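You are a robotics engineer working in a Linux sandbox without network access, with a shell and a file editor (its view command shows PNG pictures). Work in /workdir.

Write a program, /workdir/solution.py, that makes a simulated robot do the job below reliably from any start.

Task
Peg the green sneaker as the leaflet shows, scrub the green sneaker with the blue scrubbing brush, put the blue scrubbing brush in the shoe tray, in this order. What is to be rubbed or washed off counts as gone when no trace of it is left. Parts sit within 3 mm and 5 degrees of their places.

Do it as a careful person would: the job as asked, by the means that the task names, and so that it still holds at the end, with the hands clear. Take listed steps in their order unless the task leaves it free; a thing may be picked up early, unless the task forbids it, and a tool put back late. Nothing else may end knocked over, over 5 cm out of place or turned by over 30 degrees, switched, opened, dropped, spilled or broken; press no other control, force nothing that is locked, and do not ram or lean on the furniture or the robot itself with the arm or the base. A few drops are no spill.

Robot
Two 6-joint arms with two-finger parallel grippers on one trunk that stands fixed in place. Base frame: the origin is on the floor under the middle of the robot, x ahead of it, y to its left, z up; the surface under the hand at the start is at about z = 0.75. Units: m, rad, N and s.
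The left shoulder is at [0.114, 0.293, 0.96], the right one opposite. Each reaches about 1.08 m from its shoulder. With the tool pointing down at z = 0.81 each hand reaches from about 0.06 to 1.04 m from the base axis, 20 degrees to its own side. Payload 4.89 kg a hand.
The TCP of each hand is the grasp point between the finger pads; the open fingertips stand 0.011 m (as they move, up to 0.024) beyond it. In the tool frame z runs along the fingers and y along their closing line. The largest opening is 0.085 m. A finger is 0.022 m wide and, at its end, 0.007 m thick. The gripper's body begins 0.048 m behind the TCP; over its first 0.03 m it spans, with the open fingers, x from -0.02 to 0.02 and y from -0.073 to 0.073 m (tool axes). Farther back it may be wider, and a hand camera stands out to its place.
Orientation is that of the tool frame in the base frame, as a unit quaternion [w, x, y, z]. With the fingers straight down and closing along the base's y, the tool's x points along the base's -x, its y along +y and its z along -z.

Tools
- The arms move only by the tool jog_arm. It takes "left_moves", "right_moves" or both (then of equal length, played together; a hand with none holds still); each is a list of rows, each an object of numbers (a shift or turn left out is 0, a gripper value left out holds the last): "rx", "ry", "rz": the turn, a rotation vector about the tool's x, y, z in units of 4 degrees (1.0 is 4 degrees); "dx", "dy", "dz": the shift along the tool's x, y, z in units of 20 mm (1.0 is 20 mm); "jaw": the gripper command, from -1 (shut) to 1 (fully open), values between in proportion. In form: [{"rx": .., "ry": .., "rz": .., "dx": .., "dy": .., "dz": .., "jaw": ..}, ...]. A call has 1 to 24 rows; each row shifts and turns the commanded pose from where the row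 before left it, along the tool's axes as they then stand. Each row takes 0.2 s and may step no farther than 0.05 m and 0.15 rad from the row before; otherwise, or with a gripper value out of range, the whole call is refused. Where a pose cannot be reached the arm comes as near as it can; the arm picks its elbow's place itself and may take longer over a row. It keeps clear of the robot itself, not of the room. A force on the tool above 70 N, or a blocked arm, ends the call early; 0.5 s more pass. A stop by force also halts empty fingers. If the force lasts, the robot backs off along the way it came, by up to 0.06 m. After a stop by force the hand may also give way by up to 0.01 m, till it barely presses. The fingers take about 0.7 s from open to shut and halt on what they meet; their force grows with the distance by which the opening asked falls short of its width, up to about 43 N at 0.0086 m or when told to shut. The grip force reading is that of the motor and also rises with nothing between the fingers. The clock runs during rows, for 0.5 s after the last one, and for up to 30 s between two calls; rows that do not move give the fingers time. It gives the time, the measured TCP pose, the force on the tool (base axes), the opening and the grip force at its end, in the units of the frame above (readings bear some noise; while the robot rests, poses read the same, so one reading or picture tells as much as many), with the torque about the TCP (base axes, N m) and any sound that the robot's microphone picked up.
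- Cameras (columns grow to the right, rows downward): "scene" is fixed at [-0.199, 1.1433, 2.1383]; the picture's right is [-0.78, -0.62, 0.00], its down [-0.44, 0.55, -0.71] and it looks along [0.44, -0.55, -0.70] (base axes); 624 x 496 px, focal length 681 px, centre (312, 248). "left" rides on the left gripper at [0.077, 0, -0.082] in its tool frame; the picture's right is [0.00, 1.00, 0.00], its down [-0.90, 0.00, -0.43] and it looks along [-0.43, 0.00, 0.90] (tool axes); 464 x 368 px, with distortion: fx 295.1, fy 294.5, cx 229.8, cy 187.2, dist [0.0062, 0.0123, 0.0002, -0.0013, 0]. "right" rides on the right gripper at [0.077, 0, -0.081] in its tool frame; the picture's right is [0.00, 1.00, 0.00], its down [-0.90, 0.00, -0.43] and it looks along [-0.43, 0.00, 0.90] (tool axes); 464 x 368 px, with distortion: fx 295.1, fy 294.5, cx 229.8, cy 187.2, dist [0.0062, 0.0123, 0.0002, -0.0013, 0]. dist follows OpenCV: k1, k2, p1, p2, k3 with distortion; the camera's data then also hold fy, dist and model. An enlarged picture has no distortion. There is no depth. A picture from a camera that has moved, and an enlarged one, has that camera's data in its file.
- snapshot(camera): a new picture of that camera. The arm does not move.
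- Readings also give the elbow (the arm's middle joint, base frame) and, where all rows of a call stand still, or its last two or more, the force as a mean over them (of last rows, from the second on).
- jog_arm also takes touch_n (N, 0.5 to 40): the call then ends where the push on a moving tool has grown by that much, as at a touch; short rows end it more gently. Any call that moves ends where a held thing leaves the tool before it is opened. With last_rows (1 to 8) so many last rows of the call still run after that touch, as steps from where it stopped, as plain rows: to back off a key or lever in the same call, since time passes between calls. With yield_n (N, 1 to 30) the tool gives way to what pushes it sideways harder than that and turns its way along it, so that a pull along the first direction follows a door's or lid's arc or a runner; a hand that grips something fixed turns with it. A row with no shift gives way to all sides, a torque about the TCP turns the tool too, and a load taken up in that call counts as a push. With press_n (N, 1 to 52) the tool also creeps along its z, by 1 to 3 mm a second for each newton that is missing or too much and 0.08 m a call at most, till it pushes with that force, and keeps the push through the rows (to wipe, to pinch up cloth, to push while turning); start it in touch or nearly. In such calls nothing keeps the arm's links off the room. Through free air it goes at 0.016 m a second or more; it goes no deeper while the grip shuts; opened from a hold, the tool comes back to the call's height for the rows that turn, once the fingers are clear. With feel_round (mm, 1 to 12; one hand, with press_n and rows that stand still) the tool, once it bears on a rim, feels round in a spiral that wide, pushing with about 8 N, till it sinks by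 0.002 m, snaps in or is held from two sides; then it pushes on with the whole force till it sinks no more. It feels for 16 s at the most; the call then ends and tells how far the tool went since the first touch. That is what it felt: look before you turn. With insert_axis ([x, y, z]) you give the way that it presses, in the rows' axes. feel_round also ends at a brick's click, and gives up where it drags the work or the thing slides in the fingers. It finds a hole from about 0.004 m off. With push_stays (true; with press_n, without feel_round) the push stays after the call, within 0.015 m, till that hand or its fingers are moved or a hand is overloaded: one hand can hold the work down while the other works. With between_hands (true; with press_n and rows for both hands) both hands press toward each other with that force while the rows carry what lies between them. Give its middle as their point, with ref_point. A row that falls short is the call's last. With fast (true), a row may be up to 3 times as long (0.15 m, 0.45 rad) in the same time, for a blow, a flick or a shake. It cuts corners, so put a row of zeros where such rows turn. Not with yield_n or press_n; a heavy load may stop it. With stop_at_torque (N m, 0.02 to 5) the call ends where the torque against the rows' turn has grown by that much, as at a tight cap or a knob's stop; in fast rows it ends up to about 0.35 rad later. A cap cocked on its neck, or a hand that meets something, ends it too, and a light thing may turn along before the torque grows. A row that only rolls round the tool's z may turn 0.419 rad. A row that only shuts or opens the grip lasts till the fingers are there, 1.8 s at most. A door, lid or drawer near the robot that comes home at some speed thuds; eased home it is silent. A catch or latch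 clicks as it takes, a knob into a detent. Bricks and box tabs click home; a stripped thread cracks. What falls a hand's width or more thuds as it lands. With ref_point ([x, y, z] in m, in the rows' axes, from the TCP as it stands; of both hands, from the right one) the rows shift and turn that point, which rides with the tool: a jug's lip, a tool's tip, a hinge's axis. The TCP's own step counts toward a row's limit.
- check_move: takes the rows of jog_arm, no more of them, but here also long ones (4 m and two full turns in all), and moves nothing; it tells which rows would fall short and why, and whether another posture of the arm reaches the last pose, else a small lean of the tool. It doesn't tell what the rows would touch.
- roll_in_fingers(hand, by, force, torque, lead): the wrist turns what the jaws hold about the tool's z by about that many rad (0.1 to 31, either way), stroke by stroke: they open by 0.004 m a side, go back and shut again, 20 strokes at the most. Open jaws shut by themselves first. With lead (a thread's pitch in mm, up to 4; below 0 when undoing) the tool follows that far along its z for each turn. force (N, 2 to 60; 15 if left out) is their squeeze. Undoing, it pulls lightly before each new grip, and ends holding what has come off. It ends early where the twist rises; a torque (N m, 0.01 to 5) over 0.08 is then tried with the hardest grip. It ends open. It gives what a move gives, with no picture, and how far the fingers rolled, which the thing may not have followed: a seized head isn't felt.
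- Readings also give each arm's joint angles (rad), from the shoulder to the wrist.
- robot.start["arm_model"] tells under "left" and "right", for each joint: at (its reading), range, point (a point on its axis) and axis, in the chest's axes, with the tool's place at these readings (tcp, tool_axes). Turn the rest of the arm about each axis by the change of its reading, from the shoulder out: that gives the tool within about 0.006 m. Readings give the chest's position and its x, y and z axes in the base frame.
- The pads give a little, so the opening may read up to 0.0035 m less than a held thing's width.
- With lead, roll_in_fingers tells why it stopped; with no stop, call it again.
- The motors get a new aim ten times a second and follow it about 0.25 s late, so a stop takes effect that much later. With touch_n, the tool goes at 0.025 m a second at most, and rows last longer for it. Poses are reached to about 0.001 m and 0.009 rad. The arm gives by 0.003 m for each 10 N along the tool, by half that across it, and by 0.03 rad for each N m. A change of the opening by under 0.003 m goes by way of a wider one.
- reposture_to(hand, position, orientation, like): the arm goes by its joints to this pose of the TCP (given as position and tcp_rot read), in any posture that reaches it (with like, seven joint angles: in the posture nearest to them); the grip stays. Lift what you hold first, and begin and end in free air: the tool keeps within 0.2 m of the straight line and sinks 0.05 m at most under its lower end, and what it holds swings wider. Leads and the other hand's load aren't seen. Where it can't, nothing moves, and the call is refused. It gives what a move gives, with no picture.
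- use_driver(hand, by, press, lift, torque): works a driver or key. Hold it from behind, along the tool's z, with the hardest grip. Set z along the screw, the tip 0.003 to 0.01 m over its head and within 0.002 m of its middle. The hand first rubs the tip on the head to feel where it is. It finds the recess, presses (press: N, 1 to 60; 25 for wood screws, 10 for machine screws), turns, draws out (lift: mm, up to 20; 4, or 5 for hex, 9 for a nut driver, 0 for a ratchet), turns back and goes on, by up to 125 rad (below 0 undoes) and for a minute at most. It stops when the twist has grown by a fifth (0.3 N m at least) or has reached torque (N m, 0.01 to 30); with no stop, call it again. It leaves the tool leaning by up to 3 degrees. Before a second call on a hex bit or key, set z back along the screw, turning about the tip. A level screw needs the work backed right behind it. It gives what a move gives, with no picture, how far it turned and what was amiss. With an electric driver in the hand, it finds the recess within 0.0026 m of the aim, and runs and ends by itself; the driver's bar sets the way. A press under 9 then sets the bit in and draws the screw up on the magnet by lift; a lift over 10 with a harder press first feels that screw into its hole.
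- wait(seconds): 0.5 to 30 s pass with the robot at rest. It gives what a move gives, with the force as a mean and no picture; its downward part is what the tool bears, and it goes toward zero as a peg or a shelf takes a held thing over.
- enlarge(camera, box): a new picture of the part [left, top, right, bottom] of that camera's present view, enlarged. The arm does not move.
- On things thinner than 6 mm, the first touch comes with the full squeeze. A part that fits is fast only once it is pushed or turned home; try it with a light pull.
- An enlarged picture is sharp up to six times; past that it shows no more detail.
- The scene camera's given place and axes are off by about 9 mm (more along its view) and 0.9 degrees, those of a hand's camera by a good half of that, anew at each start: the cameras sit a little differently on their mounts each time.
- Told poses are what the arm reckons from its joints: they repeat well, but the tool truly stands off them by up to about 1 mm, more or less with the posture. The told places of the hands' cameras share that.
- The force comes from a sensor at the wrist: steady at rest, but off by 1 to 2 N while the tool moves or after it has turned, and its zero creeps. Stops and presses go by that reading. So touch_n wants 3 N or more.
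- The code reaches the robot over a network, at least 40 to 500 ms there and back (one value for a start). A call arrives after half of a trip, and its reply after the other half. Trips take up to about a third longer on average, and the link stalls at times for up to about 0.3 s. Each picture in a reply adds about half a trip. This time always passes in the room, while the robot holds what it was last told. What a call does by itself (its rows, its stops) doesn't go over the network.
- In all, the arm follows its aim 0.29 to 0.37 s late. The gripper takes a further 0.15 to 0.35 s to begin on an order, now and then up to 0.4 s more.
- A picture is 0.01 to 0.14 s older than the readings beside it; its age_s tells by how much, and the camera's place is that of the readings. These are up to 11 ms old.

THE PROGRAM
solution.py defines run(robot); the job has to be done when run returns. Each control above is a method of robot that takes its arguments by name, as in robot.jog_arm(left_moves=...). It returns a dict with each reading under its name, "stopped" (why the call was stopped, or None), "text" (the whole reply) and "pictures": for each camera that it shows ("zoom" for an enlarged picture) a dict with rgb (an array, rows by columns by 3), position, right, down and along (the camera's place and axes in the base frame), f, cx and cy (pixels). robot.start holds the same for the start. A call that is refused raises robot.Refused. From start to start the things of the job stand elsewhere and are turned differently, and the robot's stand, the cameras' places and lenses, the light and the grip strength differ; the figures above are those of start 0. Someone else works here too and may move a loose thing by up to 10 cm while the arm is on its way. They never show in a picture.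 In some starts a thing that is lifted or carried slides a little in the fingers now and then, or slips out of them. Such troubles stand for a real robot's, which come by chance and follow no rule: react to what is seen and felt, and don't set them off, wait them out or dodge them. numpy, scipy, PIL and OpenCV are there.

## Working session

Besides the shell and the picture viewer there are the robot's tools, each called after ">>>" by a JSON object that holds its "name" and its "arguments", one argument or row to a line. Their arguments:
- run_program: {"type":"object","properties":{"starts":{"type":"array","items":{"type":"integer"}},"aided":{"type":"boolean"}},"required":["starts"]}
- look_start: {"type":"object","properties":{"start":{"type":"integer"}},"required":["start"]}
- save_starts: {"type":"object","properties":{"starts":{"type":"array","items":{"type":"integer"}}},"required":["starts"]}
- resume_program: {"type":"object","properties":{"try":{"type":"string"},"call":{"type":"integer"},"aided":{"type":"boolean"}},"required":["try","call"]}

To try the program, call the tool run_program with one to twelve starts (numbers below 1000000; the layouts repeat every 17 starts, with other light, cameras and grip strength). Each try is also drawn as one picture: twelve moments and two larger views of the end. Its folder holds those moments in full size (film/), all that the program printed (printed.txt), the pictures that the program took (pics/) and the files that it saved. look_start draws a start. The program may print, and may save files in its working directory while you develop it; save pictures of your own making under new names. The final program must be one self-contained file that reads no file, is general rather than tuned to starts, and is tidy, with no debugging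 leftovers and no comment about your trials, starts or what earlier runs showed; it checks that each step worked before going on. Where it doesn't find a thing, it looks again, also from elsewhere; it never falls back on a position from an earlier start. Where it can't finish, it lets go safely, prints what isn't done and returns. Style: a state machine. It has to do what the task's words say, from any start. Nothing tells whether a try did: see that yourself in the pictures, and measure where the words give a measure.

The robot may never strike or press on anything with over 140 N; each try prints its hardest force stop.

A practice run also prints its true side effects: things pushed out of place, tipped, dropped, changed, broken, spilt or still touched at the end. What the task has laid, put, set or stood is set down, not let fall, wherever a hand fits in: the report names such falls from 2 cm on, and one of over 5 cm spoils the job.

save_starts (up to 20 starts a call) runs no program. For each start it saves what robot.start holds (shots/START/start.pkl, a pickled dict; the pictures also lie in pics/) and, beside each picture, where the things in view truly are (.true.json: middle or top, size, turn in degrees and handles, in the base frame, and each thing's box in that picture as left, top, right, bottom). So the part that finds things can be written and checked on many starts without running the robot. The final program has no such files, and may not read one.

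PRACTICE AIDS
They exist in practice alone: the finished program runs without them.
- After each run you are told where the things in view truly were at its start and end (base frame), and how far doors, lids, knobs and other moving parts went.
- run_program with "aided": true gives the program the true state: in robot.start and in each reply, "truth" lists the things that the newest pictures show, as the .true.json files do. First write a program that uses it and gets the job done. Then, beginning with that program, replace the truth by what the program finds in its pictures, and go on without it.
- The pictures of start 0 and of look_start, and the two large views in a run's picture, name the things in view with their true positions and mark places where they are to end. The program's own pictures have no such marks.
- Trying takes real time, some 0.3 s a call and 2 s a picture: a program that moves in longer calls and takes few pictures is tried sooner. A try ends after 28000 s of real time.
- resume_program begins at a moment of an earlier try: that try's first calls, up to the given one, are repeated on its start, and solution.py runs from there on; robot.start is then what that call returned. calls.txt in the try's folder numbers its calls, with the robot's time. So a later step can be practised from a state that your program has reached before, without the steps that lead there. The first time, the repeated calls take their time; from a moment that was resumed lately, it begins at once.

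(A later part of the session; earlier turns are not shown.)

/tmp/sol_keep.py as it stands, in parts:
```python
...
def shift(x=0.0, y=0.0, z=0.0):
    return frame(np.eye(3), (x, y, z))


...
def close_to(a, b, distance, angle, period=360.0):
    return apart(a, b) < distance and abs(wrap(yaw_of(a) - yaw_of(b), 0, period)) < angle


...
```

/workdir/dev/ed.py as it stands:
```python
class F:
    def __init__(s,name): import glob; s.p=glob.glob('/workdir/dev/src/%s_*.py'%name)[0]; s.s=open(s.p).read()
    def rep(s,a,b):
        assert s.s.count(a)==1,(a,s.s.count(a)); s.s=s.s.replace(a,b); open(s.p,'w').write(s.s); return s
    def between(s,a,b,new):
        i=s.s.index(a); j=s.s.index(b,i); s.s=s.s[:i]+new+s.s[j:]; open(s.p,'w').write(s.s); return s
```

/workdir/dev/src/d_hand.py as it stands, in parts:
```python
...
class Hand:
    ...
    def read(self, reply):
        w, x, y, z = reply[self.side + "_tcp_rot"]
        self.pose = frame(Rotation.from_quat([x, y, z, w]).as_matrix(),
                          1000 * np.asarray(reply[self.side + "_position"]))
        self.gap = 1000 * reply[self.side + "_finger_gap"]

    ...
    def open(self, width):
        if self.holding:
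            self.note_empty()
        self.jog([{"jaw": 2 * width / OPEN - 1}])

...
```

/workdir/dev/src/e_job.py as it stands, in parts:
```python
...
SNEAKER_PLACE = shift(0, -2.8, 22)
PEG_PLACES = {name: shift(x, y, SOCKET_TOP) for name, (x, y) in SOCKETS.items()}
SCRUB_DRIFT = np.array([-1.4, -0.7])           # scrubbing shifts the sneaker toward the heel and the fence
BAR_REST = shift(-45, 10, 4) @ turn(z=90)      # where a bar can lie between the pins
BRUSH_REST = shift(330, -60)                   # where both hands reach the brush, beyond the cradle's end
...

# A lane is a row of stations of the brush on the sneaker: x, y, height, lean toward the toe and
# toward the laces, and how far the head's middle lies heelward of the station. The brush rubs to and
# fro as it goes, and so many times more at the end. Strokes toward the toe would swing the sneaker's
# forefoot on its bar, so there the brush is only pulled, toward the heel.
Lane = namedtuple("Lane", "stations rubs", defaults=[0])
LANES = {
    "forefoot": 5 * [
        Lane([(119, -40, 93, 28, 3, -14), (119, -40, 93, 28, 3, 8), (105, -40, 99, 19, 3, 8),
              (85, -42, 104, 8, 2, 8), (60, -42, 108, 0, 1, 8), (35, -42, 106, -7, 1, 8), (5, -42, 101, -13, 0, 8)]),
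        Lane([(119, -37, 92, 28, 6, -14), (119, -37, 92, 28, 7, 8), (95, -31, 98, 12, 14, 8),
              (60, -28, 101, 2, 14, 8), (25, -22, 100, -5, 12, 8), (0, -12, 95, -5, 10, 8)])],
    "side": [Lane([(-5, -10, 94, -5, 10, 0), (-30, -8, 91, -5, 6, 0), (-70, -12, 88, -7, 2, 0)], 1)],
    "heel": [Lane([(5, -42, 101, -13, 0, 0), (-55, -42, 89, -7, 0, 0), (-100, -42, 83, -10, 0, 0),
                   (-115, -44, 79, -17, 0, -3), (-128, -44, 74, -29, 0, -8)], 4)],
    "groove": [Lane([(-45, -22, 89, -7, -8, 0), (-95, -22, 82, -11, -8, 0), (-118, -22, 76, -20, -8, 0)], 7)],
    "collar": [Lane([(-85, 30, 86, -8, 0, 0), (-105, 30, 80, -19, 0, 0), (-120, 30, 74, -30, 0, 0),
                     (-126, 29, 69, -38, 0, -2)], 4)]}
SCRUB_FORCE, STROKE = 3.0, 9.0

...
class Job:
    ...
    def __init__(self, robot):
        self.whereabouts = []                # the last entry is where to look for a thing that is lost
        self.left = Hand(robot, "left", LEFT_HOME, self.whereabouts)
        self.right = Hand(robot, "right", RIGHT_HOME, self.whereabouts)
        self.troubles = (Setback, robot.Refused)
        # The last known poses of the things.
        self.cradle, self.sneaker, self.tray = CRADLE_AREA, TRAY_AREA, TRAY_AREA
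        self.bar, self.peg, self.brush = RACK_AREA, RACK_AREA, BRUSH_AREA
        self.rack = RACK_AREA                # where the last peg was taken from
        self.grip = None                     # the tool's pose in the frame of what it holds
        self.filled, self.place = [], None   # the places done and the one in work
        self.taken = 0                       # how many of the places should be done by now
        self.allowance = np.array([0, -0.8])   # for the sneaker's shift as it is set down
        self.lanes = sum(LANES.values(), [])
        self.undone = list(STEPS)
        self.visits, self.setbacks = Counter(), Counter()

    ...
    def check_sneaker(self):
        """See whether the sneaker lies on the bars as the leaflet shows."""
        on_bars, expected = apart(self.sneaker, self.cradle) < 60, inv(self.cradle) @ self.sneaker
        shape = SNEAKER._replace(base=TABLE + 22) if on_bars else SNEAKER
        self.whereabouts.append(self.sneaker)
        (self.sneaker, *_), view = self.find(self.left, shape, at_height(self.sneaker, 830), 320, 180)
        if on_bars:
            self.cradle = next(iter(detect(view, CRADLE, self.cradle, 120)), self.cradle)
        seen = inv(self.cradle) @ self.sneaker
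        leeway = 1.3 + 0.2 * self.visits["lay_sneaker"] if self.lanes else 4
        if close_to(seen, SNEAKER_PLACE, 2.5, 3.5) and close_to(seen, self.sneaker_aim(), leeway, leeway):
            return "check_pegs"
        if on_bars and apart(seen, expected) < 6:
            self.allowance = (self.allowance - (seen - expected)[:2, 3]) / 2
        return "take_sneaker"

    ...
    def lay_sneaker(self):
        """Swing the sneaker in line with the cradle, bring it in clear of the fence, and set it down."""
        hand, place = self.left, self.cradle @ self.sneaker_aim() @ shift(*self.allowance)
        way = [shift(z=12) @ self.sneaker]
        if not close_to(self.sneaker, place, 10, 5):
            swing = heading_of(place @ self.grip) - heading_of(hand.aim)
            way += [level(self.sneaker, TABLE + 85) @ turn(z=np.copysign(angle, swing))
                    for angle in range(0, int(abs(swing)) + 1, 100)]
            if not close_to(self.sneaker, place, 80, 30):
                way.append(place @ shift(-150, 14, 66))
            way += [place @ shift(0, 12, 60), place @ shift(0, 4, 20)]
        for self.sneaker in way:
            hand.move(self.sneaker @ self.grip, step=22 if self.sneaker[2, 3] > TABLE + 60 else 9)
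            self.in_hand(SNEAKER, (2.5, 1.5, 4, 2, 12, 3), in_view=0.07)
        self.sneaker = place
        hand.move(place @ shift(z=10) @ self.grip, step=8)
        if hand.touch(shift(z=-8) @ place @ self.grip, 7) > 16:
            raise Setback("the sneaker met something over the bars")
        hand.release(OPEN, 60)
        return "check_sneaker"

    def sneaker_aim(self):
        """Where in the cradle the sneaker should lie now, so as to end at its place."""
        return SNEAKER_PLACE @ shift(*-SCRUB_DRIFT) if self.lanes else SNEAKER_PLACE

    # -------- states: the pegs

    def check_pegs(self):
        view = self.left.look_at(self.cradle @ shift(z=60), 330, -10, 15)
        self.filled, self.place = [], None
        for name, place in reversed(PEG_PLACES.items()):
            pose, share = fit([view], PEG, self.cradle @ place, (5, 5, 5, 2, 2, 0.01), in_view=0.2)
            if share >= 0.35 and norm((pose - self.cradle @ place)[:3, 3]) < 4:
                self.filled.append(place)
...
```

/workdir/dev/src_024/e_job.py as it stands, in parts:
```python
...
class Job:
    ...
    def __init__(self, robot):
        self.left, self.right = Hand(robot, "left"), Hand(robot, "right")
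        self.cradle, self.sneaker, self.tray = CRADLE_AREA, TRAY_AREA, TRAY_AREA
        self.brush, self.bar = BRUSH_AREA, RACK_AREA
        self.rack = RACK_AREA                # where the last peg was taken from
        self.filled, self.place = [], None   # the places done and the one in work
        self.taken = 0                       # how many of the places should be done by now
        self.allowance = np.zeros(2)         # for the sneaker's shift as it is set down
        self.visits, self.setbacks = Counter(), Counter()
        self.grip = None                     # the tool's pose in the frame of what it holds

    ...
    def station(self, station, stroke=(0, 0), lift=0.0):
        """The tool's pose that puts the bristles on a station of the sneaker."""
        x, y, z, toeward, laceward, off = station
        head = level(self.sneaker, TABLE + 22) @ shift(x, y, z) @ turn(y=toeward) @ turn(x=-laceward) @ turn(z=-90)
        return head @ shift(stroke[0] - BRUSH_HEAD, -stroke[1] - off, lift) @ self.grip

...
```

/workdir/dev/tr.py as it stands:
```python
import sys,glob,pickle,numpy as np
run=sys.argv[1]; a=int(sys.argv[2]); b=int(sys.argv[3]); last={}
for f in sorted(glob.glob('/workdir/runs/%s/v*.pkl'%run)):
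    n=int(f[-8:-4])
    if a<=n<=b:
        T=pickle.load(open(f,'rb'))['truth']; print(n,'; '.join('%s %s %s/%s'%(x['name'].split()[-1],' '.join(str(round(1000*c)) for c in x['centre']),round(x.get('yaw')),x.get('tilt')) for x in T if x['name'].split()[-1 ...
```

View /tmp/m.png

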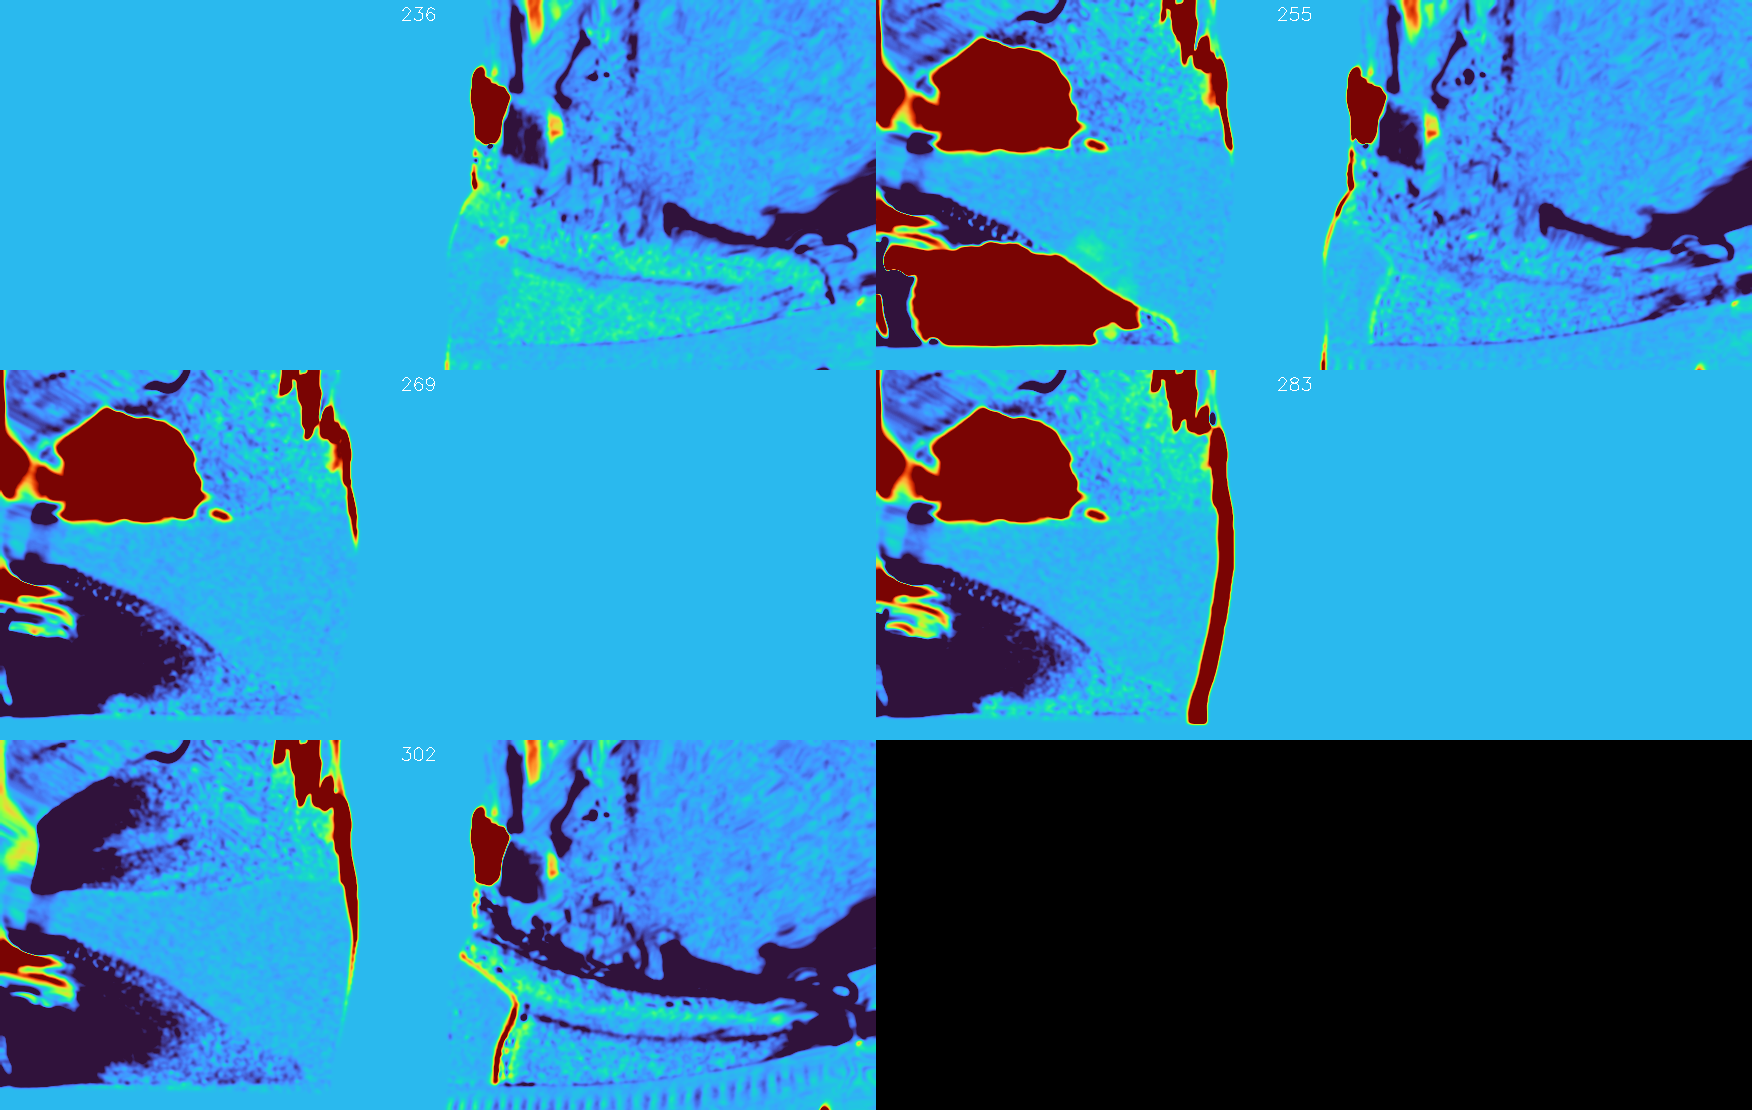

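```bash
cd /workdir/dev; python - <<'E'
exec(open('/workdir/dev/ed.py').read())
e=F('e')
e.between("SCRUB_DRIFT = ","BAR_REST","")
e.between("# A lane is a row","SCRUB_FORCE,",'''# A lane is a row of stations of the brush on the sneaker: x, y, height, lean toward the toe and
# toward the laces, and how far the head's middle lies heelward of the station. The brush rubs to and
# fro as it goes, and so many times more at the end. Strokes toward the toe would swing the sneaker's
# forefoot on its bar, so there the brush is only pulled, toward the heel.
Lane = namedtuple("Lane", "stations rubs", defaults=[0])
LANES = {
    "heel": [Lane([(-30, -42, 94, -12, 0, 0), (-55, -42, 89, -7, 0, 0), (-100, -42, 83, -10, 0, 0),
                   (-115, -44, 79, -17, 0, -3), (-128, -44, 74, -29, 0, -8)], 4)],
    "forefoot": 3 * [
        Lane([(119, -40, 93, 28, 3, -14), (119, -40, 93, 28, 3, 8), (105, -40, 99, 19, 3, 8),
              (85, -42, 104, 8, 2, 8), (60, -42, 108, 0, 1, 8), (35, -42, 106, -7, 1, 8), (5, -42, 101, -13, 0, 8)]),
        Lane([(119, -37, 92, 28, 6, -14), (119, -37, 92, 28, 7, 8), (95, -31, 98, 12, 14, 8),
              (60, -28, 101, 2, 14, 8), (25, -22, 100, -5, 12, 8), (0, -12, 95, -5, 10, 8)])],
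    "side": [Lane([(-5, -10, 94, -5, 10, 0), (-30, -8, 91, -5, 6, 0), (-70, -12, 88, -7, 2, 0)], 1)],
    "groove": [Lane([(-45, -22, 89, -7, -8, 0), (-95, -22, 82, -11, -8, 0), (-118, -22, 76, -20, -8, 0)], 7)],
    "collar": [Lane([(-75, 29, 87, -6, 0, 0), (-85, 30, 86, -8, 0, 0), (-105, 30, 80, -19, 0, 0),
                     (-120, 30, 74, -30, 0, 0), (-126, 29, 69, -38, 0, -2)], 4)]}
''')
e.rep("self.allowance = np.array([0, -0.8])   # for","self.allowance = np.zeros(2)         # for")
e.rep('''        leeway = 1.3 + 0.2 * self.visits["lay_sneaker"] if self.lanes else 4
        if close_to(seen, SNEAKER_PLACE, 2.5, 3.5) and close_to(seen, self.sneaker_aim(), leeway, leeway):
''','''        leeway = min(1.2 + 0.2 * self.visits["lay_sneaker"], 2.2) if self.lanes else 2.6
        if close_to(seen, SNEAKER_PLACE, leeway, 1.2 * leeway):
''')
e.rep("self.cradle @ self.sneaker_aim() @ shift(*self.allowance)","self.cradle @ SNEAKER_PLACE @ shift(*self.allowance)")
e.between("    def sneaker_aim(self):","    # -------- states: the pegs","")
E
W=210 ./lg 039_start71 19 82 | grep -v " fit "; python tr.py 039_start71 19 82 bar
```

```text
 19 25.5 STATE take_bar
 20 27.2 jog l 4 [842.1 170.3 998. ] F [0.1,0.0,0.6] M [0.0,0.01,0.01] gap 0.0851 0.0 
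 22 29.1 jog l 1 -0.05882352941176472 [842.1 170.4 997.5] F [0.2,-0.5,-0.5] M [0.08,0.03,0.0] gap 0.0397 0.0 
 23 32.8 jog l 15 [830.8 220.6 853.4] F [3.5,1.2,0.4] M [-0.05,0.61,0.05] gap 0.0397 0.1 
 25 34.0 jog l 2 [830.1 220.4 819. ] F [3.6,1.4,0.1] M [-0.08,0.62,0.04] gap 0.0397 0.0 
 26 36.5 jog l 9 {'touch_n': 5} [830.3 220.5 779.4] F [0.2,-0.1,0.3] M [0.03,0.01,0.01] gap 0.0397 0.2 
 27 37.9 jog l 1 -1.0 [830.4 220.7 779.6] F [0.5,0.5,-0.1] M [-0.13,0.03,0.02] gap 0.0301 44.9 
 28 39.2 jog l 3 [830.2 220.7 799.3] F [0.5,0.7,-1.3] M [-0.1,0.07,-0.01] gap 0.0301 45.1 
 28 39.2 STATE set_bar
 29 43.1 jog l 16 [663.2 68.2 822.4] F [-3.7,-0.9,-0.3] M [0.03,-0.61,-0.03] gap 0.0 32.8 
 29 43.1 SETBACK the left hand lost what it held
 30 43.8 jog r 1 [ 429.4 -560.6 1080. ] F [0.1,0.1,0.0] M [-0.01,0.03,-0.01] gap 0.0851 0.0 row 1 (left hand): the held thing left the tool {'stopped in row 1 (left hand)': 'the held thing left the tool; the co
 31 44.7 jog l 1 [663.2 68.2 822.2] F [-3.7,-0.8,0.2] M [0.01,-0.62,-0.04] gap 0.0 36.1 
 32 46.0 jog l 3 [663.1 68.3 862.2] F [-2.9,-1.4,-0.7] M [0.1,-0.52,-0.05] gap 0.0 36.0 
 32 46.0 STATE check_bars
 33 47.6 jog l 4 [ 678.6 119.2 1007.6] F [-3.2,-1.5,0.3] M [0.08,-0.54,-0.07] gap 0.0 36.2 
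 34 47.6 STATE retrieve_bar
 35 49.0 jog l 2 [ 684.2 68.2 1007.7] F [-3.4,-1.6,0.0] M [0.08,-0.59,-0.05] gap 0.0 36.1 
 36 49.0 askew 15 1.2s
 37 53.0 jog l 10 [667. 142.5 991.3] F [-1.0,1.0,0.1] M [-0.11,-0.14,0.02] gap 0.0 36.3 
 39 55.1 jog l 1 0.08235294117647052 [666.9 142.6 991.3] F [-1.0,0.3,-0.6] M [-0.06,-0.15,0.01] gap 0.0461 0.1 
 40 58.2 jog l 12 [661.7 90.2 845.6] F [-2.9,-1.5,-0.2] M [0.11,-0.5,-0.02] gap 0.0461 0.1 
 41 59.2 jog l 2 [661.4 90.3 820.3] F [-3.4,-0.9,-0.2] M [0.02,-0.59,-0.03] gap 0.0461 0.1 
 42 61.3 jog l 7 {'touch_n': 5} [661.6 89.9 785.2] F [-0.1,0.0,0.0] M [0.02,0.0,0.01] gap 0.0461 0.0 
 43 63.2 jog l 1 -1.0 [661.6 90.1 785.4] F [0.2,-0.4,-0.7] M [0.07,-0.26,0.0] gap 0.0347 44.2 
 44 65.3 jog l 9 [648.1 159.9 859.2] F [0.0,0.1,-0.6] M [-0.01,-0.02,-0.01] gap 0.0 36.6 row 8 (left hand): the held thing left the tool {'stopped in row 8 (left hand)': 'the held thing left the tool; the comma
 44 65.3 SETBACK the left hand lost what it held
 45 66.2 jog r 1 [ 429.6 -560.4 1079.9] F [0.1,-0.2,0.0] M [0.02,0.02,-0.01] gap 0.0851 0.1 
 46 67.0 jog l 1 [648. 160.2 858.4] F [0.0,-0.3,-0.3] M [0.05,-0.02,-0.02] gap 0.0 36.4 
 47 68.3 jog l 3 [647.9 160.2 898.1] F [-0.3,-0.1,-1.0] M [0.03,-0.04,-0.01] gap 0.0 36.5 
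 47 68.3 STATE check_bars
 48 69.8 jog l 4 [ 677.2 118.3 1007.3] F [-0.6,-0.5,-0.4] M [0.07,-0.05,-0.02] gap 0.0 36.0 
 49 69.8 STATE retrieve_bar
 50 71.2 jog l 1 [ 669.4 159.8 1007.2] F [-0.6,-0.3,-0.5] M [0.05,-0.1,0.0] gap 0.0 36.0 
 51 71.2 askew 13 1.2s
 52 75.2 jog l 10 [665.4 146.8 985.5] F [1.9,1.8,-0.4] M [-0.16,0.36,-0.07] gap 0.0 36.6 
 54 77.3 jog l 1 0.08235294117647052 [665.3 146.9 985.5] F [2.0,1.8,-0.2] M [-0.15,0.39,-0.07] gap 0.0461 0.1 
 55 80.6 jog l 13 [637.1 90.4 837.3] F [0.0,-0.1,0.5] M [0.03,-0.01,0.0] gap 0.0461 0.1 
 56 81.6 jog l 2 [637.6 90. 812. ] F [0.1,-0.4,0.1] M [0.04,0.02,0.01] gap 0.0461 0.1 
 57 83.7 jog l 7 {'touch_n': 5} [637.9 90.1 777.2] F [0.2,0.2,-0.2] M [-0.04,0.03,-0.01] gap 0.0461 0.2 
 58 85.8 jog l 1 -1.0 [637.8 90. 777.4] F [-0.5,0.4,0.1] M [-0.11,-0.01,0.01] gap 0.0301 44.6 
 59 88.7 jog l 11 [626.2 164.3 808.8] F [0.1,0.2,-1.6] M [-0.02,0.04,-0.02] gap 0.0301 44.8 
 60 91.0 jog l 10 {'touch_n': 3.5} [627. 164.1 782.3] F [-0.2,-0.7,-0.9] M [0.1,0.03,0.01] gap 0.0301 44.9 row 9 (left touch 
 61 92.3 jog l 1 0.03764705882352937 [626.6 164.1 782.2] F [-0.2,-0.2,0.0] M [0.03,-0.03,-0.01] gap 0.044 0.1 
 62 93.8 jog l 4 [626.7 164.1 831.8] F [-0.3,0.0,-0.1] M [0.0,-0.03,-0.01] gap 0.044 0.1 
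 62 93.8 STATE take_bar
 63 95.5 jog l 5 [692.7 163.5 982. ] F [-0.3,-0.5,0.0] M [0.06,-0.03,-0.02] gap 0.044 0.0 
 65 97.4 jog l 1 -0.05882352941176472 [692.7 163.5 981.7] F [0.3,-0.6,0.0] M [0.08,0.05,-0.02] gap 0.04 0.0 
 66 98.9 jog l 4 [671.3 163.6 853.7] F [-0.1,-0.5,0.3] M [0.08,-0.01,0.02] gap 0.04 0.1 
 68 100.1 jog l 2 [670. 162.5 819.2] F [-0.4,-0.3,-0.1] M [0.04,-0.04,-0.01] gap 0.04 0.1 
 69 102.5 jog l 9 {'touch_n': 5} [669.7 162.6 778.5] F [0.1,0.5,0.2] M [-0.04,0.01,0.02] gap 0.04 0.1 
 70 103.8 jog l 1 -1.0 [669.6 162.7 778.7] F [1.0,-0.4,-0.3] M [0.11,0.02,0.01] gap 0.0301 44.7 
 71 105.1 jog l 3 [669.6 162.7 798.6] F [0.3,-0.2,-1.3] M [0.03,0.06,-0.01] gap 0.0301 44.7 
 71 105.1 STATE set_bar
 72 106.7 jog l 5 [662.8 67.9 822.2] F [0.7,-0.1,-0.7] M [0.01,0.1,0.01] gap 0.0301 45.4 
 73 106.7 in_hand BAR (663.5 67.9 798.1 | yaw -0.5 tilt 0.3) q 0.85 of 6 slid [ 0.6 0.1 0.9 0. -0.1 0.1]
 74 108.3 jog l 3 [657.6 67.7 799.8] F [0.1,-0.4,-0.8] M [0.06,0.03,0.04] gap 0.0301 45.1 
 75 110.2 jog l 6 {'touch_n': 5} [657.8 67.7 778.3] F [-0.4,-0.3,5.1] M [0.07,0.53,-0.05] gap 0.0301 44.6 row 6 (left touch 
 76 112.0 jog l 6 {'press_n': 12,'insert_axis': [-0.0,0.0,1.0]} [657.5 67.4 778.2] F [-0.7,-1.9,8.8] M [0.0,-1.05,0.03] gap 0.0301 44.6 
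 77 113.7 jog l 1 0.03529411764705892 [657.5 67.6 778.2] F [0.3,0.2,-0.3] M [-0.01,0.04,-0.01] gap 0.044 0.1 
 78 115.2 jog l 4 [658.7 68. 823.8] F [0.0,0.1,-0.9] M [-0.01,0.0,-0.02] gap 0.044 0.1 
 79 116.1 jog l 1 [657. 67.8 827.8] F [0.3,0.2,-1.1] M [-0.01,0.01,-0.01] gap 0.044 0.3 
 79 116.1 STATE check_bars
 80 117.7 jog l 5 [ 676.9 118.9 1008. ] F [0.4,-0.3,0.0] M [0.06,0.07,-0.04] gap 0.044 0.2 
 81 117.7 STATE take_bar
 82 119.9 jog l 4 [842.4 169.1 997.7] F [-0.1,-0.5,-0.3] M [0.06,-0.02,-0.05] gap 0.044 0.1 
19 bar 831 220 763 0/0; bar 885 220 763 0/0
21 bar 831 220 763 0/0; bar 885 220 763 0/0
24 bar 831 220 763 0/0; bar 885 220 763 0/0
34 bar 684 88 769 83/31; bar 885 220 763 0/0
36 bar 684 88 769 83/31; bar 885 220 763 0/0
38 bar 684 88 769 83/31; bar 885 220 763 0/0
49 bar 683 88 763 87/0; bar 885 220 763 0/0
51 bar 683 88 763 87/0; bar 885 220 763 0/0
53 bar 683 88 763 87/0; bar 885 220 763 0/0
64 bar 671 163 763 89/0; bar 885 220 763 0/0
67 bar 671 163 763 89/0; bar 885 220 763 0/0
73 bar 664 68 807 90/0; bar 885 220 763 0/0
81 bar 659 67 763 90/0; bar 885 220 763 0/0
```

```bash
cd /workdir/dev; ls; wc -l src/*.py hook.py build.py; cat build.py
```

```text
_r.py
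_r2.py
_r3.py
_r4.py
_r5.py
b1.py
b2.py
ba.py
build.py
cal.pkl
cal2.pkl
chk.py
clean_ref.npy
cloud.npy
d2.py
data.py
dm.py
drift.py
e1.py
ed.py
geo.py
hook.py
kin.py
land.py
leafrect.png
lg
lib.py
mont.py
om.py
p
py
reach.py
refine.py
shoe2.npz
shoe_h.npz
sm
sn.py
src
src_024
st
su.py
t1.py
t10.py
t11.py
t12.py
t13.py
t14.py
t2.py
t3.py
t4.py
t5.py
t6.py
t7.py
t8.py
t9.py
tr.py
u1.py
u2.py
u3.py
u4.py
u5.py
v1.py
v2.py
x
xlib.py
  103 src/a_head.py
  137 src/b_shapes.py
  252 src/c_vision.py
  189 src/d_hand.py
  599 src/e_job.py
  109 hook.py
   14 build.py
 1403 total
"""build.py [final] [resume=run:call] [stop=state,..] [jump=state]"""
import sys,glob,re
src=''.join(open(f).read() for f in sorted(glob.glob('/workdir/dev/src/*.py')))
A=dict((a.split('=')+[''])[:2] for a in sys.argv[1:])
if 'final' not in A:
    if 'extra' in A: src+='\n'+open(A['extra']).read()
    job=src[src.index('    # -------- states'):]
    states=[n for n in re.findall(r'    def (\w+)\(self\):',job) if re.search(r'"%s"'%n,src)]
    blob,call='',0
    if 'resume' in A:
        run,call=A['resume'].split(':'); call=int(call); blob=open('/workdir/runs/%s/state%04d.pkl'%(run,call),'rb').read().hex()
    src+='\n_STATES=%r\n_RESUME=%r\n_CALL=%r\n_STOP=%r\n_JUMP=%r\n_DEFAULTS=%s\n'%(states,blob,call,[s for s in A.get('stop','').split(',') if s],A.get('jump'),A.get('defaults','{}'))+'_DROPS=%r\n_SEED=%s\n'%([(x.split(':')[0],*map(int,x.split(':')[1:])) for x in A.get('drops','').split(',') if x],A.get('seed',0))+open('/workdir/dev/hook.py').read()
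    print(states)
open('/workdir/solution.py','w').write(src); compile(src,'solution.py','exec'); print(len(src.splitlines()),'lines')
```

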